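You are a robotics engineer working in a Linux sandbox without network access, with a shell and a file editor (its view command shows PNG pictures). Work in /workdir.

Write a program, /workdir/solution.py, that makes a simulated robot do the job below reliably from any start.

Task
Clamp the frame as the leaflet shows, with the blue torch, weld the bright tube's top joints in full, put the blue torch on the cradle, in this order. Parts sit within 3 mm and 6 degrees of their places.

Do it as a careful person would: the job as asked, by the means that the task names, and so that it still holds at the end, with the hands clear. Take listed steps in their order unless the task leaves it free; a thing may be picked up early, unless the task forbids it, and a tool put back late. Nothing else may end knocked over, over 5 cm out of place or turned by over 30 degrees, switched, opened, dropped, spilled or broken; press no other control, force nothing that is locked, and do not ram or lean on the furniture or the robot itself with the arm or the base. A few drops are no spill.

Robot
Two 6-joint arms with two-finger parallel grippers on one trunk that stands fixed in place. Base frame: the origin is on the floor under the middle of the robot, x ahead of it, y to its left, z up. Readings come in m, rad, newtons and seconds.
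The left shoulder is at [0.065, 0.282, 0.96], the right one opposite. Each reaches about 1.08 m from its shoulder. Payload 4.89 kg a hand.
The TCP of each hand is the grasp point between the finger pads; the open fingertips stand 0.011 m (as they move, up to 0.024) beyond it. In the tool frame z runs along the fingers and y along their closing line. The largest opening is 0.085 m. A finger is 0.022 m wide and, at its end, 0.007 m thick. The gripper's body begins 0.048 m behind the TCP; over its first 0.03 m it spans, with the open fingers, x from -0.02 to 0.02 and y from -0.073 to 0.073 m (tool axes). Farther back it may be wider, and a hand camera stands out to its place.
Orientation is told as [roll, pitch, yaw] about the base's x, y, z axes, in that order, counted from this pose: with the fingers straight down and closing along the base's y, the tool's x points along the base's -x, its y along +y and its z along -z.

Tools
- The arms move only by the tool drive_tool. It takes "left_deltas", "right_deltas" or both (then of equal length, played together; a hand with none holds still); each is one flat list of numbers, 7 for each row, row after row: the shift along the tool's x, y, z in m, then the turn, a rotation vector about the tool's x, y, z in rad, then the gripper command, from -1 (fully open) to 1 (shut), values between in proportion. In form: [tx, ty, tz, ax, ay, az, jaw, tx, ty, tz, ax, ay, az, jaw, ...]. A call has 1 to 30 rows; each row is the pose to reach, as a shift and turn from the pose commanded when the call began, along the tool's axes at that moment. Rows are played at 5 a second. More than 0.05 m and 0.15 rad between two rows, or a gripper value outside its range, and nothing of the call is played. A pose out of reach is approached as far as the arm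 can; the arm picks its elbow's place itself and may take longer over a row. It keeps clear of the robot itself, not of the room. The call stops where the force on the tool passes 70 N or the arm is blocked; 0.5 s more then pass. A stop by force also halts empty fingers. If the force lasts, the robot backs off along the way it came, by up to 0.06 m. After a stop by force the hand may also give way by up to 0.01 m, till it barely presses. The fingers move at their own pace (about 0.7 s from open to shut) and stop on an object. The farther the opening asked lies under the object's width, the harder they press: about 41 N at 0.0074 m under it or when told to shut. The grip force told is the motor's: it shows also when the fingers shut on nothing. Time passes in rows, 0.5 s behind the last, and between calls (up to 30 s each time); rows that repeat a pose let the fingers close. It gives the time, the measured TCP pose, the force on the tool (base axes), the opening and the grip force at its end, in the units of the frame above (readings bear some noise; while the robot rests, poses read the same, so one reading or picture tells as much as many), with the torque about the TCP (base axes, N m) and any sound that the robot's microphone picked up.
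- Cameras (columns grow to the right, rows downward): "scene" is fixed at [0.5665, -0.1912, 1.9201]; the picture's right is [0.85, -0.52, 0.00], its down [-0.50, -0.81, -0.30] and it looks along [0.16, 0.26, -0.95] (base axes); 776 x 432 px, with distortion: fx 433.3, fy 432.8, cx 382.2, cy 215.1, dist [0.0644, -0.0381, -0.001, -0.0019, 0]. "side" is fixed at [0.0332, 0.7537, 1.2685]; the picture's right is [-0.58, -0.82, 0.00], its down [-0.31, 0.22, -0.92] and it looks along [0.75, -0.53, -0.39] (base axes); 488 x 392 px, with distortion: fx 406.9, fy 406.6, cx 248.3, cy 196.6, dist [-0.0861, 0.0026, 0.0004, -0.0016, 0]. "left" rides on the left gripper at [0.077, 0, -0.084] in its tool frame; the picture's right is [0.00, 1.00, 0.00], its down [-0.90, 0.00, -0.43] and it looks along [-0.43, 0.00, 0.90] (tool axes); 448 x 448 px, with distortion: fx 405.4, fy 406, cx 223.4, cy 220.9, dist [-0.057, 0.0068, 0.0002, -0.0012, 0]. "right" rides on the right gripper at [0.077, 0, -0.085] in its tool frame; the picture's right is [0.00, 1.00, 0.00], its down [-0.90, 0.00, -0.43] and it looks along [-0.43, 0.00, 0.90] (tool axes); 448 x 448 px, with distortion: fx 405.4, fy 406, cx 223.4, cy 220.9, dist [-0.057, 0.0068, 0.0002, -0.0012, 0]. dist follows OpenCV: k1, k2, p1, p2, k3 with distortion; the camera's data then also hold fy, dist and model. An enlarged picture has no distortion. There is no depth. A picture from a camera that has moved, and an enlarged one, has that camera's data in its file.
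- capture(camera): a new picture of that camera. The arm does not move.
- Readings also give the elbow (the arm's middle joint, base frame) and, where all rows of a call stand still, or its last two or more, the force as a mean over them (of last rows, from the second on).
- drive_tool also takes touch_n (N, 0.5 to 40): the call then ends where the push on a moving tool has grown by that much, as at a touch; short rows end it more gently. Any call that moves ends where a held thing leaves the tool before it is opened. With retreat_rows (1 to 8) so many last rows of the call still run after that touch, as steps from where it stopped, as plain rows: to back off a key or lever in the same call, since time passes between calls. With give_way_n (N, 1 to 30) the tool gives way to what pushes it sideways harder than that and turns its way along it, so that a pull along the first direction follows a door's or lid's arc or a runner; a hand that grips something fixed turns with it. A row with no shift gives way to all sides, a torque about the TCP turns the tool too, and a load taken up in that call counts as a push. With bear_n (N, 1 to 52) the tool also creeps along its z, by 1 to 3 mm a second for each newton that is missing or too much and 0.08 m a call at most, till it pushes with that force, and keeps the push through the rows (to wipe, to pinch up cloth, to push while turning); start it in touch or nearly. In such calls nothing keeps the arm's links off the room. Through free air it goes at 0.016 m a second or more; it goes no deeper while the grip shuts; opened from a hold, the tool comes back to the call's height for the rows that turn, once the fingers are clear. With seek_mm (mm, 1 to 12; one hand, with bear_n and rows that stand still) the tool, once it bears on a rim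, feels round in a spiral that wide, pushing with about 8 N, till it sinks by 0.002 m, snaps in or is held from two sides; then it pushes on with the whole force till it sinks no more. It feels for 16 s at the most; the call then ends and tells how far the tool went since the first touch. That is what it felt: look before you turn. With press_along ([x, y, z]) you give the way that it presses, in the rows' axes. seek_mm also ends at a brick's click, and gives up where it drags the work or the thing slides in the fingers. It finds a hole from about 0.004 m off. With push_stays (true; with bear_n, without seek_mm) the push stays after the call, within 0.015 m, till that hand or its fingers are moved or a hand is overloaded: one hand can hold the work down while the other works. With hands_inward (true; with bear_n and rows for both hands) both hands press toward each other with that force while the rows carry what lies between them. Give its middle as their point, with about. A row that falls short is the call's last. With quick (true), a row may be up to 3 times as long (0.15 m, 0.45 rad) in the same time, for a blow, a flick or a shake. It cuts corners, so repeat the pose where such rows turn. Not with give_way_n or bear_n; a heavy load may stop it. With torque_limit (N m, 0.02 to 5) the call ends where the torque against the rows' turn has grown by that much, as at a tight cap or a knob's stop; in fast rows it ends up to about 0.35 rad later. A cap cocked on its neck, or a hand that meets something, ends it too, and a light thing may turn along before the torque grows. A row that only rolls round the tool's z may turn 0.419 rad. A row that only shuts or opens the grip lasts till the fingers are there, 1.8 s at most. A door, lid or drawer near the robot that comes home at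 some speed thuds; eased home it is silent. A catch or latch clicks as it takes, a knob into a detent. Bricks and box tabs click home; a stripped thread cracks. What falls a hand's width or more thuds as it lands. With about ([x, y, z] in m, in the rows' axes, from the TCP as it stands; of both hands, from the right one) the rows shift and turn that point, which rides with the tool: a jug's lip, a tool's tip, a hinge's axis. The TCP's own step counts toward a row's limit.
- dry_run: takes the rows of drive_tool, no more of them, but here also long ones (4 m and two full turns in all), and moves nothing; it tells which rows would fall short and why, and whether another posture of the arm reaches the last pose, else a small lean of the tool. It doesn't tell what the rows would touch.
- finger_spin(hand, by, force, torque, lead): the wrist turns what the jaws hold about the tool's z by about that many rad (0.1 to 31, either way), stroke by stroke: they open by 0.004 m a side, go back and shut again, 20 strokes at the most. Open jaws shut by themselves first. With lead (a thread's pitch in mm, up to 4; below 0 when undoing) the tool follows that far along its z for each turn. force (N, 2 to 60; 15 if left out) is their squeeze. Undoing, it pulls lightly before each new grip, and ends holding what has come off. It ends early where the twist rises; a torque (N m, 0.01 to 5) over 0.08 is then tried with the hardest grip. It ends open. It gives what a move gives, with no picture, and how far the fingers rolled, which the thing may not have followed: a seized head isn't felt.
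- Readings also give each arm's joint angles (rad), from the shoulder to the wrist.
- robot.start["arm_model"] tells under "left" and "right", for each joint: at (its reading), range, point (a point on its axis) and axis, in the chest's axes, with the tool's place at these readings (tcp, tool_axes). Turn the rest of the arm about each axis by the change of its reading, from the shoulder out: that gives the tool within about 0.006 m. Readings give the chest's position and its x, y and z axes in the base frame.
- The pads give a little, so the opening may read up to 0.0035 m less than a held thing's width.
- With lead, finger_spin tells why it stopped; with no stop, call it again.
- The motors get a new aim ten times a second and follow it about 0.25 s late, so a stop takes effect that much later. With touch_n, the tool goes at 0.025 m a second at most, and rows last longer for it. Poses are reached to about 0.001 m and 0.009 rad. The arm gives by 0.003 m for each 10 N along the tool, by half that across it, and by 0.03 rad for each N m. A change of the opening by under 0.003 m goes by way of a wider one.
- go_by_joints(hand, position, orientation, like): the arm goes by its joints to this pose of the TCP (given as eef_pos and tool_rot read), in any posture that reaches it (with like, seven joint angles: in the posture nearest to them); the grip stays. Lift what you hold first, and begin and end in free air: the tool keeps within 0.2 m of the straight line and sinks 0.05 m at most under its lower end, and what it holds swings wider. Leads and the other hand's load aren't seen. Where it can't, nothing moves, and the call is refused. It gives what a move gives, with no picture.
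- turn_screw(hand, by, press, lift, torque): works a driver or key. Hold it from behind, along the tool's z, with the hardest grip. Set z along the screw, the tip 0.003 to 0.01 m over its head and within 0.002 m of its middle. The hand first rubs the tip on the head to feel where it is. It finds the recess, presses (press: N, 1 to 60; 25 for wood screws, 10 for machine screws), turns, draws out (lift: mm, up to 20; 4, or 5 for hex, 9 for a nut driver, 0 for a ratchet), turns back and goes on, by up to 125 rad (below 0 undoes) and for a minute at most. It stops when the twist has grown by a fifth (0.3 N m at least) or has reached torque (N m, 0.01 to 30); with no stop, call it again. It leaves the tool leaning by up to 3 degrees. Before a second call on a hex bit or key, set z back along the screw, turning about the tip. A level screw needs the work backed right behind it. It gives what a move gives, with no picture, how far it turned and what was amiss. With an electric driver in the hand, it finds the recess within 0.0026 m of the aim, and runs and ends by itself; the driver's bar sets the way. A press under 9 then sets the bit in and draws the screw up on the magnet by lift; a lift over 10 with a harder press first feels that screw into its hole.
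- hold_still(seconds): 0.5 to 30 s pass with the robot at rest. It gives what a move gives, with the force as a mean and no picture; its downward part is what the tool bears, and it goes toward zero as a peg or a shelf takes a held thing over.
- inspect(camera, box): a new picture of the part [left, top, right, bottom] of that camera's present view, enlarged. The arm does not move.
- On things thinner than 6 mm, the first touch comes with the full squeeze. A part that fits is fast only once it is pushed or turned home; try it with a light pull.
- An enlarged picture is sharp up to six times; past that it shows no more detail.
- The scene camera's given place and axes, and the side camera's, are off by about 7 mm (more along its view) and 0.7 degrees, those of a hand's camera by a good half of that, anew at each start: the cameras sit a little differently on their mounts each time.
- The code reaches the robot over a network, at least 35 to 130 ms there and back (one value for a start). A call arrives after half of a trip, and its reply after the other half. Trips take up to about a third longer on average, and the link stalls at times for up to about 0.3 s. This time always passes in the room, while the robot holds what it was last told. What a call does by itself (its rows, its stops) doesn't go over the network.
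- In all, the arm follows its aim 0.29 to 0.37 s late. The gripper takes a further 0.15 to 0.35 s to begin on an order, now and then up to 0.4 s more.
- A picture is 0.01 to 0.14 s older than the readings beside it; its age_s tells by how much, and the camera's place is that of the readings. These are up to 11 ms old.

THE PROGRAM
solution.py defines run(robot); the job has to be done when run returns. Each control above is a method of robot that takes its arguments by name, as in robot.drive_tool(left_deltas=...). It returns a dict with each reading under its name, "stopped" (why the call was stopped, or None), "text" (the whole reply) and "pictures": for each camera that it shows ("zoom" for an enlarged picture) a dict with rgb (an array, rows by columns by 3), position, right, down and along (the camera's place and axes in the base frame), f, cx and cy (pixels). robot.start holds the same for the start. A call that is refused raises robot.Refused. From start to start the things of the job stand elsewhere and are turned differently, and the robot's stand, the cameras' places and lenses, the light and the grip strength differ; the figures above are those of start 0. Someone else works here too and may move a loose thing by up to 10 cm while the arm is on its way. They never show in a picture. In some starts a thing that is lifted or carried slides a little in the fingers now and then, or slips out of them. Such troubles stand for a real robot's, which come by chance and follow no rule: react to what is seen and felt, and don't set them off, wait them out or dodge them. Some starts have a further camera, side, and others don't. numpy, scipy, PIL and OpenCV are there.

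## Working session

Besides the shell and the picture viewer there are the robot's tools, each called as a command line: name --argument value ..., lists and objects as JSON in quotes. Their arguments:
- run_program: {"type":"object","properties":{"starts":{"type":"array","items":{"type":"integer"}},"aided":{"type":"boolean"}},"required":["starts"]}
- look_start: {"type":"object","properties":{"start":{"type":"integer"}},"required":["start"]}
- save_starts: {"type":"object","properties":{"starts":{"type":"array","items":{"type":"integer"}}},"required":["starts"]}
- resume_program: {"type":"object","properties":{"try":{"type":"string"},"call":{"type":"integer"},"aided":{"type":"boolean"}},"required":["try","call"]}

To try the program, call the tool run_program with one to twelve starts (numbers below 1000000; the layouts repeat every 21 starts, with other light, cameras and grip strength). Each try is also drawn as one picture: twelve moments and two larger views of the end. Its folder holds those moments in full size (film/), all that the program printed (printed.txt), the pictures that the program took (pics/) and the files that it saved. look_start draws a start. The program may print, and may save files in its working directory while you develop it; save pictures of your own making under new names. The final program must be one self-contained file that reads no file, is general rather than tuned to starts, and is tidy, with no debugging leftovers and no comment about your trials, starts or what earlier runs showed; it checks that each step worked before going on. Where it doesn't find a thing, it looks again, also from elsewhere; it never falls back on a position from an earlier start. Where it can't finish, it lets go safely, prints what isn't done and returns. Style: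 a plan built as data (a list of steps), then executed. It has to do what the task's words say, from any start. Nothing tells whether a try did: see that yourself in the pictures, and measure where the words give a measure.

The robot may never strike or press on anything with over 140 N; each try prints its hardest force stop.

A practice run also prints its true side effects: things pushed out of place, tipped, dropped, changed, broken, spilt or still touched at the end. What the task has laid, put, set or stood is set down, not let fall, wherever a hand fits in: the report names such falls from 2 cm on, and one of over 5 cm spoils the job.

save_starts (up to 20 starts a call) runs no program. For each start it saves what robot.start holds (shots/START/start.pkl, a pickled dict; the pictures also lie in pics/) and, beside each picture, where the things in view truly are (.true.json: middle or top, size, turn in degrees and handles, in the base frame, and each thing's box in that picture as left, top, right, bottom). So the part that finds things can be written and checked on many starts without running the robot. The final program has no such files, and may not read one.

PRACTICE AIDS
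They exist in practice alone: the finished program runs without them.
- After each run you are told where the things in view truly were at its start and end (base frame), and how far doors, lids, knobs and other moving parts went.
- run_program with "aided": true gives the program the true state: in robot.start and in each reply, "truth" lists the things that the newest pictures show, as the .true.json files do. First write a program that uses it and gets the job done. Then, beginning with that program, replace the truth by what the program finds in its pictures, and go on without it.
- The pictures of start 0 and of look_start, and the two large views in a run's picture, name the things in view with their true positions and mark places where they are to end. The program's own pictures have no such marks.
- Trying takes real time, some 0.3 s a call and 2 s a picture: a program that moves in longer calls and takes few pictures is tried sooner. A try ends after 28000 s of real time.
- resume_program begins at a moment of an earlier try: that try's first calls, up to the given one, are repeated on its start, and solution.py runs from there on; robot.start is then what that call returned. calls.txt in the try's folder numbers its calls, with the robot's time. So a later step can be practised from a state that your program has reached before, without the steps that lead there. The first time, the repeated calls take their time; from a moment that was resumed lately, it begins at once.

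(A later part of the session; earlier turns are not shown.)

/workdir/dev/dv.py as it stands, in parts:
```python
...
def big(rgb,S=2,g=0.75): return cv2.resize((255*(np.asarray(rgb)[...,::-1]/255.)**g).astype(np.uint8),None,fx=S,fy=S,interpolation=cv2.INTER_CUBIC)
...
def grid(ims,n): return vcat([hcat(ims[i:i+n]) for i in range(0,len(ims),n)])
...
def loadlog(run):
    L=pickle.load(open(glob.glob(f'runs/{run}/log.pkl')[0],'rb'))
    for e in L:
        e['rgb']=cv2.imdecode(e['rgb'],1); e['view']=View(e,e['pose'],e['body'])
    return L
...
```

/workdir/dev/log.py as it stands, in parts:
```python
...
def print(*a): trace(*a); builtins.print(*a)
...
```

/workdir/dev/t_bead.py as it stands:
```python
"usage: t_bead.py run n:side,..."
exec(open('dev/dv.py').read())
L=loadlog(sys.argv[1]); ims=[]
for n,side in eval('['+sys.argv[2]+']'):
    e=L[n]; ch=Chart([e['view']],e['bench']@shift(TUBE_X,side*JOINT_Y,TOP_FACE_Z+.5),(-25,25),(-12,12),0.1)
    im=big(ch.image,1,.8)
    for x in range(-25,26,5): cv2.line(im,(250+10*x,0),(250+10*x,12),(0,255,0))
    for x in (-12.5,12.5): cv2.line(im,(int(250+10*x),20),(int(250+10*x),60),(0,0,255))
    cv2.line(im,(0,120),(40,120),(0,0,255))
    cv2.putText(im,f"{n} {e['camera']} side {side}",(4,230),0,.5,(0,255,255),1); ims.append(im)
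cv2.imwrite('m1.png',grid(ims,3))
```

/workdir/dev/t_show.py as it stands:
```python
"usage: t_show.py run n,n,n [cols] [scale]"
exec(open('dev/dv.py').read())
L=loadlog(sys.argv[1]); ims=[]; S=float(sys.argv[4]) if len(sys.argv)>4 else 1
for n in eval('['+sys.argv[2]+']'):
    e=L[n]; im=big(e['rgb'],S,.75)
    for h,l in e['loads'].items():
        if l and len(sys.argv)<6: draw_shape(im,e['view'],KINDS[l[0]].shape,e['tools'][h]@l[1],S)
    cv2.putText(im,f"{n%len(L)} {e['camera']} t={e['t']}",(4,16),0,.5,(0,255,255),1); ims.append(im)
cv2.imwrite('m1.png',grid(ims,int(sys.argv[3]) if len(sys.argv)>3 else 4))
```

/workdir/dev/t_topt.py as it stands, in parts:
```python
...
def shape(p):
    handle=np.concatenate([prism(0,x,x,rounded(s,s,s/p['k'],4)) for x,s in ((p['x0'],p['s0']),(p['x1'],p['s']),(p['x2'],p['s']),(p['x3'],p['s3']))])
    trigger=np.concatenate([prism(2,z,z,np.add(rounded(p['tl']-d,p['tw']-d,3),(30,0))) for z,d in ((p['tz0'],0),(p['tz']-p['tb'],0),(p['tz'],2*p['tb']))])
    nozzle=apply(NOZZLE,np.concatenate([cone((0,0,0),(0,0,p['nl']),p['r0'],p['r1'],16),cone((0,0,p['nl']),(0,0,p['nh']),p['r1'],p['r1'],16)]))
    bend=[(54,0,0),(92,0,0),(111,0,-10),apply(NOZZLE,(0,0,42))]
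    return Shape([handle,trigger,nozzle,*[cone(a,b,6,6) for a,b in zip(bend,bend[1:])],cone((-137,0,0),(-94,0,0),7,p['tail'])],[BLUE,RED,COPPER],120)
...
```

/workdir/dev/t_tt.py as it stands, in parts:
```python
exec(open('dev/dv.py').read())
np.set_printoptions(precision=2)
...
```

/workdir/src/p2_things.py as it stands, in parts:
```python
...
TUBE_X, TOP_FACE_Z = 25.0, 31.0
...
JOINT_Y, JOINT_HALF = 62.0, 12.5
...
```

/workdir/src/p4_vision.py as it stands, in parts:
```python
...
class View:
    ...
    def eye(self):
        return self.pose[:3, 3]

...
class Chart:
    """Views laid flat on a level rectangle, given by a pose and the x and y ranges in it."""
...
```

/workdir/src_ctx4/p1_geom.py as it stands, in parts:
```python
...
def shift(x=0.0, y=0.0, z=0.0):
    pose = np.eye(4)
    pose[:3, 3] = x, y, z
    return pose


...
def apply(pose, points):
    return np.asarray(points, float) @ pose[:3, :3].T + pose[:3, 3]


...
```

View /workdir/m1.png

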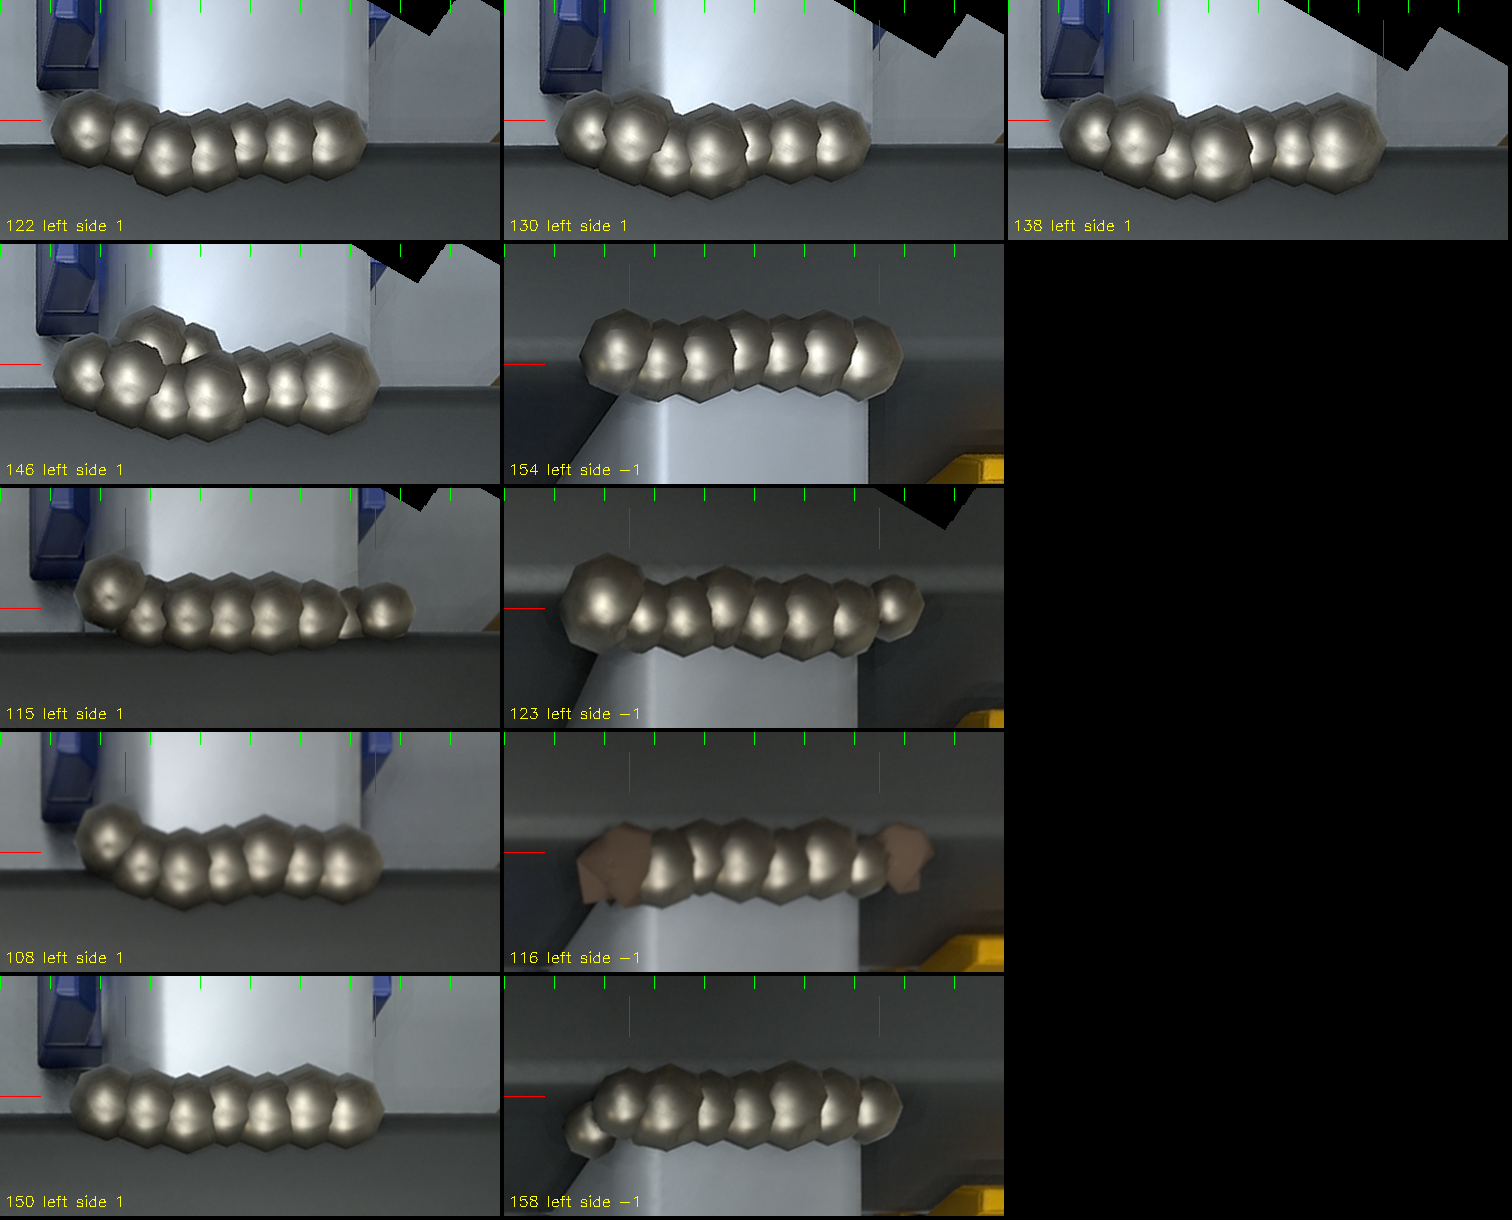

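```bash
cd /workdir; ls dev; cat dev/e8.py; for r in 016 017 018 019 020 021; do echo "## $r"; grep -v "off aim" runs/${r}_start0/trace.txt | cut -c1-160 | grep -v "^  load\|^  nozzle\|unmoved" | tail -22; done
```

```text
a1.py
a2.py
a3.py
a4.py
a5.py
a6.py
barcases.pkl
c1.py
c2.py
dry_rows.pkl
dv.py
e1.py
e2.py
e3.py
e4.py
e5.py
e6.py
e7.py
e8.py
ed.py
lib0.py
log.py
main.py
meas.py
mkresume.py
obs9.pkl
resume.py
t1.py
t_bar.py
t_bar2.py
t_bead.py
t_cal.py
t_ch.py
t_dbg.py
t_dry.py
t_dry2.py
t_ex.py
t_lf.py
t_lv.py
t_nz.py
t_ov.py
t_plan.py
t_prof.py
t_show.py
t_sv.py
t_tm.py
t_topt.py
t_tres.py
t_tt.py
t_wp.py
t_x.py

def experiment(job):
    cell, arms = job.cell, job.arms; hand = job.holder(); other = OTHER[hand]
    stance, press, look = job.take_aim(hand, -1)
    torch = shift(z=60) @ cell.torch_over(-1, stance, -JOINT_HALF, AIMING_HEIGHT)
    up = straight(shift(z=-60) @ torch, torch, 10)
    arms.drive(job.both_rows(hand, press, up + [torch] * 2, [CLEAR] * (len(up) + 2))); look = job.view(hand)
    def rows(fingers):
        arms.drive({hand: [torch @ inv(job.loads[hand].pose)] * len(fingers), other: [torch @ shift(z=f) @ press for f in fingers]})
    def state(tag):
        T = arms.tool(hand) @ job.loads[hand].pose
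        trace(tag, "clicks", arms.clicks, "finger", (inv(T) @ arms.tool(other) @ inv(press))[:3, 3], "F", arms.force(other) @ torch[:3, :3], "nozzle", untwist(inv(torch @ NOZZLE) @ T @ NOZZLE))
    rows([15, 5, -3, -3]); state("touch")
    for deep in (2, 3):
        for depth in (-8, -9, -10, -11, -12, -13):
            before = arms.clicks
            rows([2, 2, -3] + [depth] * deep + [-3, 2, 2]); state(f"dyn {deep} {depth}")
            if arms.clicks > before and arms.clicks % 2 == 0: break
    for depth in (-12, -14, -16, -18, -20, -23):
        rows([-3, depth, depth, depth, depth]); state(f"static {depth}")
        rows([-3, 10, 25, 25]); state("   free"); job.has_slid(hand, look)
    job.switch_off(hand, press)
## 016
Traceback (most recent call last):
  File "solution.py", line 1924, in run
    if "experiment" in globals(): experiment(job)
                                  ~~~~~~~~~~^^^^^
  File "solution.py", line 1947, in experiment
    job.weld_pass(hand, side, stance, press, **opts); job.view(hand)
    ~~~~~~~~~~~~~^^^^^^^^^^^^^^^^^^^^^^^^^^^^^^^^^^^
  File "solution.py", line 1816, in weld_pass
    self.travel(other, torches[0] @ shift(z=25) @ press)
    ~~~~~~~~~~~^^^^^^^^^^^^^^^^^^^^^^^^^^^^^^^^^^^^^^^^^
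  File "solution.py", line 1370, in travel
    raise Setback(f"no free way for the {hand} hand")
<run_path>.Setback: no free way for the left hand

## 017
  start [  9.8 -62.7  43.1] [  9.4 -62.   43.5] 27 792.1
  end [ 39.47 -63.04  43.09] [ 40.6 -62.   43.5] 798.1 {}
  start [ 8.21 61.85 43.6 ] [ 7.  62.  43.5] 16 854.7
  end [43.74 60.54 43.7 ] [43.  62.  43.5] 858.5 {}
Traceback (most recent call last):
  File "solution.py", line 1924, in run
    if "experiment" in globals(): experiment(job)
                                  ~~~~~~~~~~^^^^^
  File "solution.py", line 1950, in experiment
    job.park(other, hand)
    ~~~~~~~~^^^^^^^^^^^^^
  File "solution.py", line 1379, in park
    self.travel(hand, self.parking(hand))
    ~~~~~~~~~~~^^^^^^^^^^^^^^^^^^^^^^^^^^
  File "solution.py", line 1370, in travel
    raise Setback(f"no free way for the {hand} hand")
<run_path>.Setback: no free way for the right hand

## 018
  start [ 10.07 -62.17  44.19] [  9.4 -62.   43.5] 28 791.2
   [drive_tool t=797.4] heard: click, click
  end [ 40.25 -62.26  42.38] [ 41.8 -62.   43.5] 797.4 {'heard': 'click, click'}
  start [ 7.3  61.42 43.02] [ 7.  62.  43.5] 17 853.9
   [drive_tool t=858.0] heard: click, click
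  end [44.6  61.89 43.52] [45.4 62.  43.5] 858.0 {'heard': 'click, click'}
## 019
  torch transfer right 2.27 [-27.35   0.     8.75 169.14   0.    61.56] [-0.  0.  0.  0.  0.  0.]
  grip 34.2 [-2.9  0.5 -0.3] [-0.06, 0.09, -0.14] [ 0.49  0.41  0.26  0.41  0.02 -0.05]
== 11 weld the left joint   call 333 view 11 t 713 real 77
  slid 0 108 1285 1369
  start [-18.28  -1.24  12.15] -16.08 [ 0.    0.    0.    4.19 -7.25 59.9 ] [-0.3 -0.4 -0.3]
   [drive_tool t=762.9] heard: click, click
  slid 4 130 1660 1736
  passed 2 False
  bead 1 [] 18
== 12 weld the right joint   call 356 view 19 t 777 real 205
  slid 0 37 1473 1458
  start [-16.5   -0.54  11.7 ] -16.08 [ 0.  0.  0.  0.  0. 60.] [-0.7  0.6  1. ]
   [drive_tool t=831.3] heard: click, click
  slid 0 46 1297 1291
  passed 4 False
  bead -1 [] 26
== 13 lay the torch on its cradle   call 381 view 27 t 846 real 371
  above [-0.06  0.11 -0.21] [-0.55 -0.61 31.92] [ 0.6  1.  -2.7]
  lowered True [0.05 0.11 0.02] [ 0.45  0.79 -0.38] [-0.6  1.6  0.9] [-0.09, 0.05, 0.04]
   examine torch 0.57 790 [ 0.28 -0.54  0.11  0.12  0.1  -0.12] [  81.25 -368.38   58.57]
  torch on cradle [ 1.07 -0.96 -0.26  0.24  0.05 -0.1 ]
== end   call 406 t 912 real 495
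## 020
  slid 0 81 810 805
   [drive_tool t=762.9] heard: click, click
  slid 0 91 759 768
  bead 1 [] 7
  slid 0 58 1274 1294
   [drive_tool t=830.8] heard: click, click
  slid 0 63 987 1018
  bead -1 [(np.float64(-1.25), np.float64(11.75))] 15
  slid 0 65 1528 1549
   [drive_tool t=898.8] heard: click, click
  slid 0 37 441 468
  bead -1 [] 23
  slid 0 106 1871 1957
   [drive_tool t=968.0] heard: click, click
  slid 2 144 1469 1605
  bead 1 [] 31
## 021
   free clicks 5 finger [ 0.4  -0.43 24.48] F [-0.32  0.2  -0.35] nozzle [ 1.42  0.6   1.71  0.14 -0.3   0.1 ]
  slid 0 28 1483 1461
   [drive_tool t=781.1] heard: click
static -14 clicks 6 finger [ 0.81  0.61 -8.93] F [ 0.95 -0.22  5.3 ] nozzle [-2.98  0.71 -3.51  0.26  0.51  0.11]
   free clicks 6 finger [ 0.19  0.49 24.03] F [-0.5  -0.39 -0.11] nozzle [ 0.64  0.15  0.71  0.14 -0.3   0.1 ]
  slid 0 29 1420 1397
   [drive_tool t=784.8] heard: click
static -16 clicks 7 finger [-0.3  -0.91 -9.57] F [ 1.56 -0.79  6.22] nozzle [-4.05  0.36 -4.82 -0.14  0.91  0.13]
   free clicks 7 finger [ 0.2  -0.39 23.89] F [-0.11 -0.26  0.41] nozzle [-0.41  0.16  0.1  -0.26  0.05  0.18]
  slid 0 30 1327 1303
   [drive_tool t=788.3] heard: click
static -18 clicks 8 finger [-0.2  -0.69 -9.51] F [ 1.47 -1.16  5.91] nozzle [-4.37  0.47 -5.72  0.14  0.96 -0.07]
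   free clicks 8 finger [-1.66  0.93 26.07] F [-0.85 -0.6  -0.6 ] nozzle [ 0.07 -0.7  -0.4  -0.08  0.05 -0.21]
  slid 0 32 1162 1136
   [drive_tool t=791.9] heard: click
static -20 clicks 9 finger [-0.57  0.61 -9.62] F [ 1.29 -0.76  7.37] nozzle [-5.18  0.35 -6.41  0.32  1.14 -0.17]
   free clicks 9 finger [ 0.47 -0.25 25.24] F [-0.89  1.35  0.11] nozzle [ 0.   -0.3  -0.5   0.14  0.05 -0.19]
  slid 0 40 1600 1574
   [drive_tool t=795.5] heard: click
static -23 clicks 10 finger [  1.63  -0.21 -10.02] F [ 1.99  0.71 11.53] nozzle [-7.52  0.26 -7.9   0.32  1.54 -0.29]
   free clicks 10 finger [ 0.77  0.43 25.08] F [ 0.04 -0.09  0.03] nozzle [ 0.19  0.38  0.1   0.14  0.05 -0.19]
  slid 0 37 1631 1610
```

```bash
cd /workdir; cat dev/e7.py; timeout 200 python3 -u dev/t_bead.py 020_start0 "(7,1),(31,1),(15,-1),(23,-1)"; cp m1.png /tmp/a.png; timeout 100 python3 -u dev/t_show.py 022_start5 '116,113,114,111,112' 3 1.1 ; python3 -c "
import cv2,numpy as np
I=[cv2.imread(f) for f in ('/tmp/a.png','m1.png')]; w=max(i.shape[1] for i in I)
cv2.imwrite('m1.png',np.vstack([np.pad(i,((0,0),(0,w-i.shape[1]),(0,0))) for i in I]))"
```

```text
def look_joint(job, hand, side):
    pts = job.in_bench([(TUBE_X + x, side * JOINT_Y + y, TOP_FACE_Z) for x in (-16, 16) for y in (-8, 8)]); seen = []
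    for k in range(2):
        if job.vantage(hand, pts, (200, 240), seen): seen.append(job.view(hand, pts, 12))
def experiment(job):
    cell, arms = job.cell, job.arms; hand, other = "right", "left"; load = job.loads[hand]
    for side, opts in PASSES:
        cost, stance, press = cell.weld_way(hand, load.pose, side)
        job.park(other); job.travel(hand, cell.torch_over(side, stance, -15, 30) @ inv(load.pose))
        job.measure_load(hand, True)
        job.weld_pass(hand, side, stance, press, **opts); job.view(hand)
        job.park(other); job.travel(hand, shift(-30, -150, 40) @ arms.aims[hand])
        look_joint(job, other, side)
    job.park(other); job.travel(hand, shift(0, -150, 0) @ arms.aims[hand])
    job.view("scene", job.in_bench([(0, -70, 31), (50, 70, 31)]), 5)
    look_joint(job, other, -1)
OFF_AIM = 1.0
PASSES = [(-1, {}), (1, dict(step=2.4))]
```

View /workdir/m1.png

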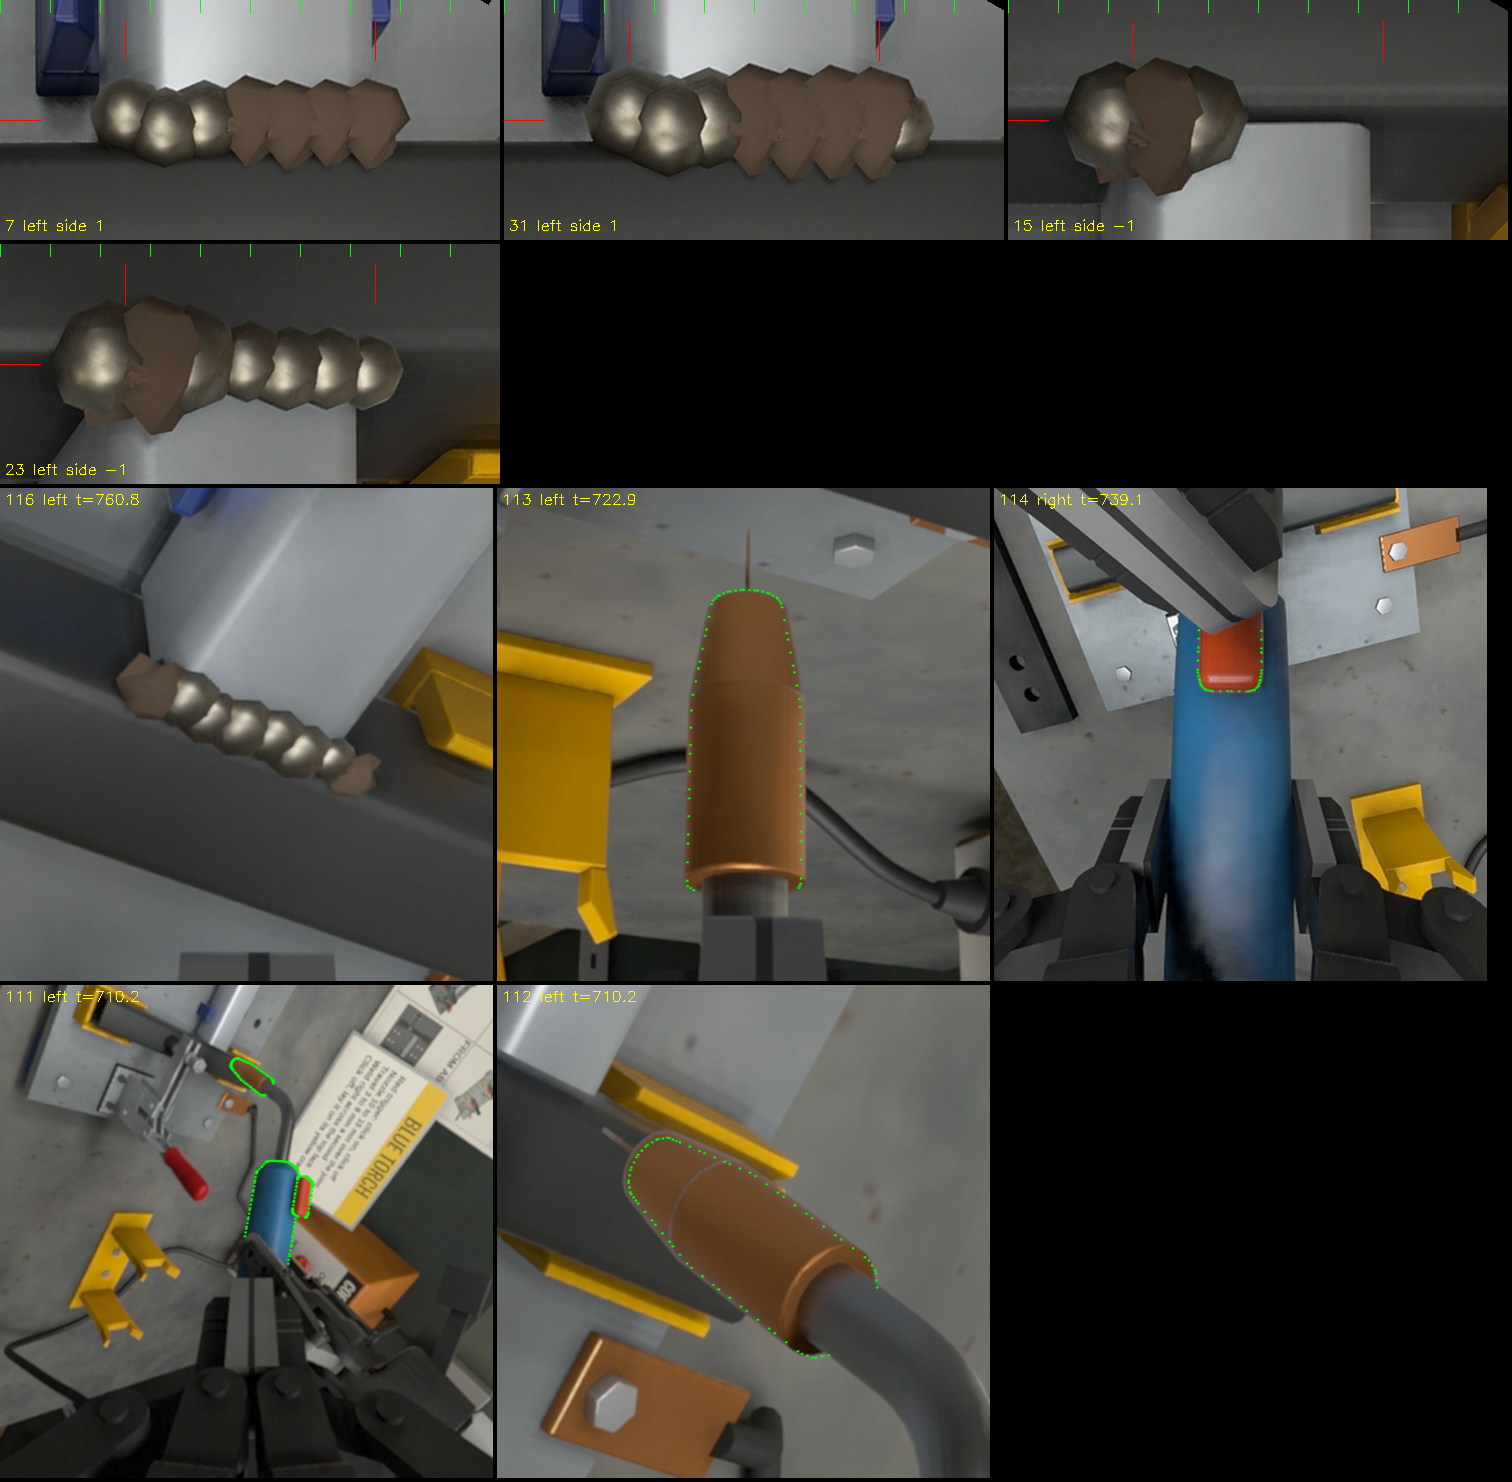

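```bash
cd /workdir; cat > dev/t_par.py <<'E'
exec(open('dev/dv.py').read())
L=loadlog('018_start0'); ims=[]
for n,e in enumerate(L):
    if e['points'] is not None and len(e['points'])==4:
        c=apply(inv(e['bench']),e['points'].mean(0)); side=int(np.sign(round(c[1]))); eye=apply(inv(e['bench']),e['view'].eye)-c
        print(n,e['camera'],side,eye/eye[2])
        if not side: continue
        ch=Chart([e['view']],e['bench']@shift(TUBE_X,side*JOINT_Y,TOP_FACE_Z),(-25,25),(-12,12),0.1)
        im=big(ch.image,1,.8)
        for x in range(-25,26,5): cv2.line(im,(250+10*x,0),(250+10*x,240),(0,120,0))
        cv2.line(im,(0,120),(500,120),(0,0,255))
        cv2.putText(im,f"{n} side {side} {(eye/eye[2])[:2].round(2).tolist()}",(4,230),0,.5,(0,255,255),1); ims.append(im)
cv2.imwrite('m1.png',grid(ims,2))
E
timeout 100 python3 -u dev/t_par.py
```

```text
3 left -1 [-0.2  0.4  1. ]
4 left -1 [-1.4  2.4  1. ]
8 left 1 [-0.3  0.4  1. ]
9 left 1 [-0.7 -0.4  1. ]
11 left -1 [-0.2  0.4  1. ]
12 left -1 [-0.6 -0.5  1. ]
```

View /workdir/m1.png

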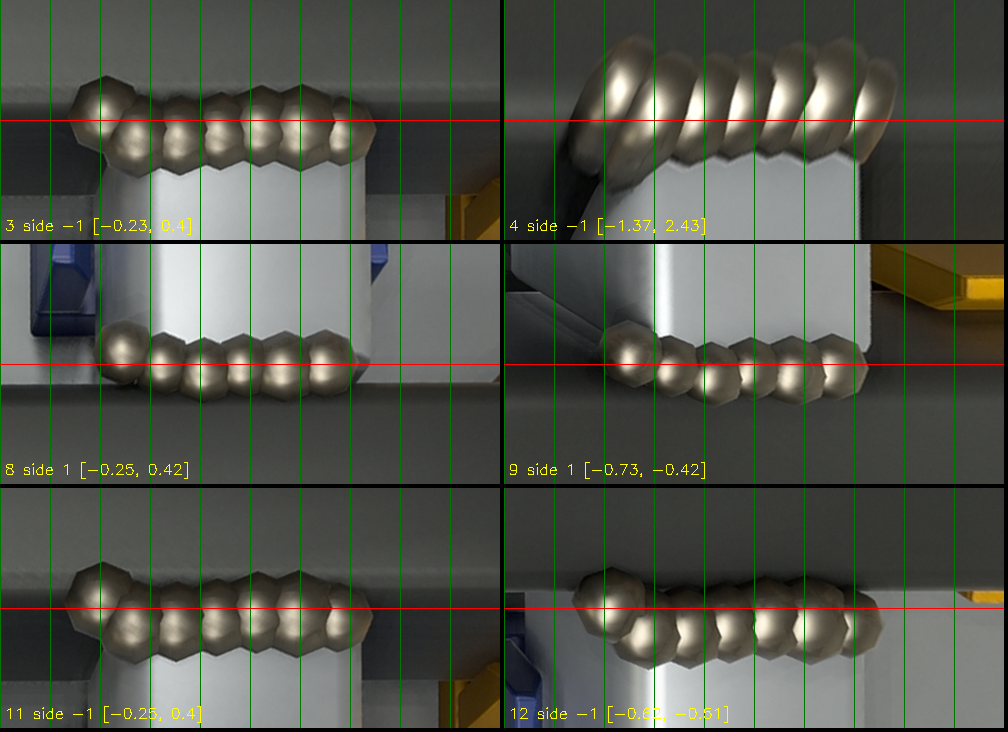

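```bash
cd /workdir; grep -v "off aim" runs/022_start2/trace.txt | cut -c1-170 | sed -n '/== 8/,$p' | head -40; echo; grep -v "off aim\|unmoved" runs/022_start4/trace.txt | cut -c1-200 | sed -n '/== 5/,$p' | head -90
```

```text
== 8 check the frame   call 303 view 109 t 680 real 1172
   unmoved beam 0.76 519 [ 0.22  0.28 -0.23  1.1  -0.4  -0.21]
   unmoved beam 0.78 388 [-0.09 -0.23 -0.21  0.66 -0.61 -0.02]
   unmoved tube 0.83 366 [-0.07  0.37  0.2   0.88 -1.73  0.27]
== 9 shut the right clamp   call 309 view 112 t 694 real 1192
   lever -1 scene 674.57 0.3 61.5
  lever grip right [   0.    0.  102. -180.    0.    0.] 19.6 [-1.6  1.2  1. ]
   [drive_tool t=712.8] heard: click
  swung [  0.1 -15.4   2.1] 1
   lever -1 scene 291.86 147.01 69.5
   lever -1 scene 232.24 1.37 4.0
== 10 shut the left clamp   call 319 view 114 t 721 real 1232
   lever 1 scene 662.17 0.2 61.0
  lever grip left [  0.   0. 102.   0. 180.   0.] 19.5 [ 1.  -0.4  0.2]
   [drive_tool t=740.1] heard: click
  swung [ 1.9 12.9 -0.6] 2
   lever 1 scene 257.88 1.39 6.0
  lever grip left [  0.   0. 102.   0. 180.   0.] 19.4 [ 2.5 -6.5  2.7]
  swung [-6.7 14.8  4.7] 2
   lever 1 scene 258.36 1.39 6.0
  lever grip left [  0.   0. 102.   0. 180.   0.] 19.3 [ 0.2 -7.1  2.2]
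  swung [-3.3 13.5  2.3] 2
shut the left clamp: the clamp does not stay shut
   lever 1 scene 258.59 1.39 6.0
  lever grip left [  0.   0. 102.   0. 180.   0.] 19.3 [ 2.4 -6.5  2. ]
  swung [-3.4 13.8  2.2] 2
   lever 1 scene 258.59 1.38 6.0
  lever grip left [  0.   0. 102.   0. 180.   0.] 19.1 [ 1.6 -5.6  1.5]
  swung [-3.1 13.5  1.6] 2
   lever 1 scene 258.12 1.38 6.0
  lever grip left [  0.   0. 102.   0. 180.   0.] 19.2 [-0.6 -4.9  3.8]
  swung [-6.1 15.2  3.5] 2
shut the left clamp: the clamp does not stay shut
   lever 1 scene 257.88 1.38 6.0
  lever grip left [  0.   0. 102.   0. 180.   0.] 19.3 [ 3.2 -6.8  1.8]
  swung [-3.3 13.3  3.5] 2
   lever 1 scene 258.59 1.39 6.0
  lever grip left [  0.   0. 102.   0. 180.   0.] 19.2 [ 0.9 -6.7  2.4]
  swung [-4.2 13.1  2.8] 2
   lever 1 scene 258.83 1.4 6.0

== 5 lay the right beam in its nests   call 161 view 63 t 371 real 638
   examine beam 0.79 867 [ 0.75  1.61  0.11  0.    0.   -0.01] [-13.37 191.03 -19.39]
   examine beam 0.89 992 [-0.73 -0.62  0.04 -0.   -0.01  0.05] [193.63 250.64 -19.46]
  transfer left stage 5.8 25.0 41.0 [   4.71    0.     26.72 -179.32   -0.     15.69]
  grip 27.6 [0.  0.  0.6] [0.03, 0.02, 0.04] [1.01 1.8  0.51 0.31 0.14 0.04]
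lay the right beam in its nests: the fingers did not close well on the beam
   beam [193.22 251.36 -19.5 ] 0.81 0.86 519
   examine beam 0.79 896 [-0.27  0.02 -0.04  0.01  0.01 -0.01] [-13.63 191.05 -19.42]
   examine beam 0.87 992 [-0.53 -0.68  0.01 -0.   -0.03  0.1 ] [193.92 250.87 -19.49]
  transfer left stage 5.8 25.0 41.0 [   4.71    0.     26.72 -179.32   -0.     15.69]
lay the right beam in its nests: the hand met something on its way in
   beam [178.61 169.28 -19.5 ] 0.8 0.87 519
   examine beam 0.76 877 [-0.06  0.06  0.13 -0.01 -0.01 -0.01] [-13.69 191.11 -19.29]
   examine beam 0.74 991 [-0.47 -0.31  0.06 -0.   -0.03  0.05] [178.94 168.83 -19.44]
  transfer left stage 6.3 25.0 41.0 [  26.71    0.     26.72 -179.32   -0.     15.69]
  grip 27.2 [1.1 1.3 1.3] [-0.06, -0.01, 0.08] [-3.1   0.93 -0.08  0.09  0.17 -0.22]
lay the right beam in its nests: the fingers did not close well on the beam
   beam [177.52 169.16 -19.5 ] 0.8 0.87 519
   examine beam 0.79 887 [ 0.27 -0.3  -0.06  0.01 -0.02 -0.07] [-13.42 190.81 -19.35]
   examine beam 0.8 980 [-0.26 -0.56  0.07  0.   -0.    0.08] [178.09 168.93 -19.43]
  transfer left stage 6.3 25.0 41.0 [  26.71    0.     26.72 -179.32   -0.     15.69]
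  grip 28.4 [-0.4 -0.5  2.3] [-0.09, 0.01, 0.14] [-1.55 -1.59  1.35  0.05  0.1  -0.14]
lay the right beam in its nests: the fingers did not close well on the beam
   beam [174.39 168.96 -19.5 ] 0.8 0.86 519
   examine beam 0.78 876 [-0.18  0.27  0.12  0.    0.    0.06] [-13.6  191.08 -19.24]
   examine beam 0.9 978 [-0.42 -0.5   0.07 -0.    0.    0.04] [174.91 168.57 -19.43]
  transfer left stage 6.2 25.0 41.0 [  26.71    0.     26.72 -179.32   -0.     15.69]
  grip 27.8 [-0.4 -0.4  0.9] [-0.05, 0.07, 0.09] [ 0.09 -0.1  -1.07 -0.02  0.19 -0.21]
lay the right beam in its nests: the fingers did not close well on the beam
   beam [172.55 168.79 -19.5 ] 0.78 0.86 519
   examine beam 0.8 897 [-0.19  0.03  0.1   0.    0.02 -0.05] [-13.79 191.11 -19.14]
   examine beam 0.83 992 [-0.26 -0.24  0.09 -0.   -0.02  0.05] [172.81 168.54 -19.41]
  transfer left stage 6.2 25.0 41.0 [  26.71    0.     26.72 -179.32   -0.     15.69]
  grip 28.3 [-0.7  0.5  0.2] [-0.04, 0.03, 0.14] [ 0.94  0.32  1.4  -0.19 -0.17  0.03]
lay the right beam in its nests: the fingers did not close well on the beam
NOT DONE
```

```bash
cd /workdir; cat src/p7_survey.py
```

```text
# --------------------------------------------------------------------------------- knowing the cell

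STOCK = {NEST: 4, BEAM: 2, TUBE: 1, TORCH: 1}
WORKTOP = ((-245, 270), (-560, 640))      # the part of the table on which parts are looked for
ON_A_LEVEL = (4, 3, 0.1, 0.05, 0.05, 1.5)   # the slack of a bar that lies flat, in its own axes


class Surveyor(Mover):
    """Finds the fixture and the things around it."""

    def in_bench(self, points):
        return apply(self.cell.bench, points)

    def blockers(self, but=None):
        """What may hide a part from a camera."""
        return np.concatenate([self.cell.bench @ grown(PLATE[None], -1), self.cell.obstacles(but)[3:]])

    def yellow(self, but=None):
        nests = [part.boxes() for part in self.cell.loose + self.cell.fitted if part.kind is NEST and part is not but]
        return np.concatenate([grown(self.cell.cradle_boxes(), 4), *nests])

    def looks(self):
        """Views of the worktop, each with its camera: from overhead first, then from the hands, held high."""
        self.park(*HANDS)
        yield "scene", self.view("scene")
        for hand in HANDS:
            for y in (140, 400):
                if self.try_travel(hand, self.cell.bench @ frame((-170, SIDE[hand] * y, 360), -UP, (-1, 0, 0))):
                    yield hand, self.view(hand)
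            self.park(hand)

    def find_fixture(self):
        """Find the plate, and the leaflet and the cradle beside it; calibrate all cameras by the plate's holes."""
        cell = self.cell
        found = next(filter(None, (find_holes(view, WITHIN_REACH, 450) for _, view in self.looks())), None)
        if found is None:
            raise Setback("the fixture plate is not in sight")
        cell.bench = found[2]
        self.find_leaflet()
        self.find_cradle()
        sightings = self.sight_holes("scene", 60)
        for hand in HANDS:
            earlier = []
            for roll in (-10, -100, 0, 90, -60, 50):
                if len(earlier) < 4 and self.vantage(hand, self.in_bench(HOLES), (300, 340), earlier, roll=roll):
                    new = self.sight_holes(hand, 25)
                    earlier += [view for _, view, _, _ in new]
                    sightings += new
            self.park(hand)
        if len(sightings) < 6:
            raise Setback("the cameras do not see the plate's holes")
        bench, corrections, error = calibrate(sightings, cell.bench)
        trace("calibration", len(sightings), error, untwist(bench), {k: untwist(v) for k, v in corrections.items()})
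        if error > 0.5 or not set(HANDS) <= set(corrections):
            raise Setback("the cameras do not agree on the plate's holes")
        for camera, correction in corrections.items():
            self.cameras.mounts[camera] = self.cameras.mounts[camera] @ correction
        cell.leaflet, cell.bench = bench @ inv(cell.bench) @ cell.leaflet, bench
        self.find_cradle()

    def find_leaflet(self):
        for _, view in self.looks():
            foot, clear = leaflet_foot(Chart([view], self.cell.bench @ shift(z=TABLE_Z), (125, 440), (-200, 640), 2.0))
            trace("leaflet", clear, untwist(inv(self.cell.bench) @ foot))
            if clear > 0.5:
                self.cell.leaflet = foot @ LEAFLET
                return
        raise Setback("the leaflet's stand is not in sight")

    def find_cradle(self):
        """The cradle stands under the torch, which lies on it at first."""
        cell = self.cell
        for camera, view in self.looks():
            pose = torch_from_above(Chart([view], cell.bench @ shift(z=CRADLE_HEIGHT), *WORKTOP, 2.0), cell.leaflet)
            if pose is not None:
                view = self.view(camera, Part(TORCH, pose).corners(), 30)
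                found = search([view], TORCH.shape, pose, cell.leaflet, (4, 3, 0.1, 0.1, 0.1, 1.5), pose)
                trace("cradle", camera, found.support, untwist(inv(cell.bench) @ pose), untwist(inv(cell.bench) @ found.pose))
                if found.support > 0.4:
                    cell.cradle = found.pose
                    cell.loose = [Part(TORCH, found.pose, 1.0)]
                    return
        raise Setback("the torch is not in sight")

    def sight_holes(self, camera, margin):
        view = self.view(camera, self.in_bench(HOLES), margin)
        found = find_holes(view, self.cell.bench, 170)
        return [] if found is None else [(camera, view, *found[:2])]

    def overhead_views(self):
        self.park(*HANDS)
        return [self.view("scene", self.in_bench([(x, y + dy, TABLE_Z) for x in WORKTOP[0] for dy in (-205, 205)]))
                for y in (-355, 40, 435)]

    def missing(self, kind):
        return STOCK[kind] - sum(part.kind is kind for part in self.cell.loose + self.cell.fitted)

    def survey(self):
        """Bring the list of loose parts up to date; what the camera overhead misses, the hands look for."""
        cell, views = self.cell, self.overhead_views()
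        cell.loose = [part for part in cell.loose if not self.has_moved(part, clearest(views, part.centre))]
        self.spot(views)
        if any(map(self.missing, STOCK)):
            for camera, view in self.looks():
                if camera in HANDS:
                    self.spot([view])

    def has_moved(self, part, view):
        """Whether a view shows that a part is not where it was."""
        blockers = self.blockers(part)
        if view.shows(part.corners(), blockers).mean() < 0.3:
            return False
        found = fit([view], part.kind.shape, part.pose, blockers, (1, 1, 0.5, 1, 1, 1), reaches=(1.5, 1, 0.8))
        trace("   unmoved", part.kind.name, round(found.support, 2), round(found.length), untwist(inv(part.pose) @ found.pose))
        return found.support < 0.5 or apart(found.pose, part.pose)[0] > 1.5 + part.doubt

    def spot(self, views):
        """Add the missing parts that the views show to the list."""
        chart = Chart(views, self.cell.bench @ shift(z=TABLE_Z + 25), *WORKTOP, 1.5)
        for kind, spot in ((TORCH, self.spot_torch), (NEST, self.spot_nest), (TUBE, self.spot_bar), (BEAM, self.spot_bar)):
            while self.missing(kind) and (part := spot(views, chart, kind)):
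                self.cell.loose.append(part)

    def on_ground(self, views, point, height):
        """The clearest view of a charted point, and where its ray is at a height over the table or the plate."""
        view = clearest(views, point)
        over_plate = inside(point[None], self.cell.bench @ grown(PLATE[None], 2) @ np.diag([1, 1, 9, 1])).any()
        return view, view.on_level(view.project(point), self.cell.bench[2, 3] + height + (0 if over_plate else TABLE_Z))

    def spot_torch(self, views, chart, kind):
        pose = torch_from_above(chart, self.cell.leaflet)
        if pose is None:
            return None
        view, middle = self.on_ground(views, apply(pose, HANDLE_MIDDLE), 16.5)
        cradled = apply(self.cell.cradle, HANDLE_MIDDLE)
        if norm(view.on_level(view.project(middle), cradled[2]) - cradled) < 12:
            return Part(kind, self.cell.cradle, 3.0)
        return Part(kind, shift(*middle - apply(pose, HANDLE_MIDDLE)) @ pose, 30.0)

    def spot_nest(self, views, chart, kind):
        point, share = yellowest(chart, np.concatenate([grown(self.yellow(), 3), self.cell.bench @ BACKDROP, self.cell.leaflet]))
        if share < 0.25:
            return None
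        view, point = self.on_ground(views, point, 21)
        found, merit = find_nest([view], point, self.blockers(), self.yellow(), ON_ITS_PINS, (6, 6, 1, 2, 2, 15))
        trace("   nest", apply(inv(self.cell.bench), point), round(share, 2), round(found.support, 2), round(merit, 2))
        return Part(kind, found.pose, 3.0)

    def spot_bar(self, views, chart, kind):
        best = (0.15, None)
        for score, pose in bar_poses(chart, kind, grown(self.cell.obstacles()[2:], 2), 4):
            if score > best[0]:
                view, centre = self.on_ground(views, pose[:3, 3], 12.5)
                pose[:3, 3] = centre
                found = search([view], kind.shape, pose, self.blockers(), ON_A_LEVEL, pose)
                trace("  ", kind.name, apply(inv(self.cell.bench), found.pose[:3, 3]), round(score, 2), round(found.support, 2), round(found.length))
                best = max(best, (score * found.support, Part(kind, found.pose, 2.0)), key=lambda option: option[0])
        return best[1]

    def close_views(self, part, hand):
        """Two views of a part from different sides."""
        views, points = [], part.corners()
        for hand in (hand, OTHER[hand]):
            for _ in range(2):
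                if len(views) < 2 and self.vantage(hand, points, part.kind.ranges, views, part):
                    views.append(self.view(hand, points, 45))
        if not views:
            raise Setback(f"no camera gets to see the {part.kind.name}")
        return views

    def examine(self, part):
        """Measure a loose part, and those next to it, from close by."""
        hand = "left" if part.centre[1] > 0 else "right"
        self.park(OTHER[hand])
        views, blockers = self.close_views(part, hand), self.blockers(part)
        found = None
        for found in self.guesses(part, views, blockers):
            trace("   examine", part.kind.name, round(found.support, 2), round(found.length), untwist(inv(part.pose) @ found.pose), apply(inv(self.cell.bench), found.pose[:3, 3]))
            if found.support > 0.55:
                break
        else:
            self.cell.loose.remove(part)
            raise Setback(f"the {part.kind.name} is not where it was seen")
        part.pose, part.doubt = found.pose, 0.5
        for other in self.cell.loose:
            if other.doubt > 1 and all(view.shows(other.corners()).mean() > 0.7 for view in views):
                found = fit(views, other.kind.shape, other.pose, self.blockers(other), (2, 2, 2, 3, 3, 3))
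                if found.support > 0.6:
                    other.pose, other.doubt = found.pose, 1.0

    def guesses(self, part, views, blockers):
        """Fits of a part, with ever fewer assumptions on how it lies."""
        if part.kind is NEST:
            for attitudes in (ON_ITS_PINS, ANY_WAY_UP):
                yield find_nest(views, part.centre, blockers, self.yellow(part), attitudes, (6, 6, 9, 15, 15, 15))[0]
        elif part.kind is TORCH:
            yield search(views, TORCH.shape, part.pose, blockers, (2, 2, 1, 1, 0.5, 0.5), part.pose)
        else:
            yield search(views, part.kind.shape, part.pose, blockers, ON_A_LEVEL, part.pose)
            yield find_propped_bar(views, part.kind, part.pose, blockers, self.cameras.mounts["scene"][:3, 3])


def clearest(views, point):
    """The view that has a point nearest to its middle."""
    return min(views, key=lambda view: np.abs(view.project(point) / view.size - 0.5).max() + hidden(view.eye, point[None], view.body)[0])
```

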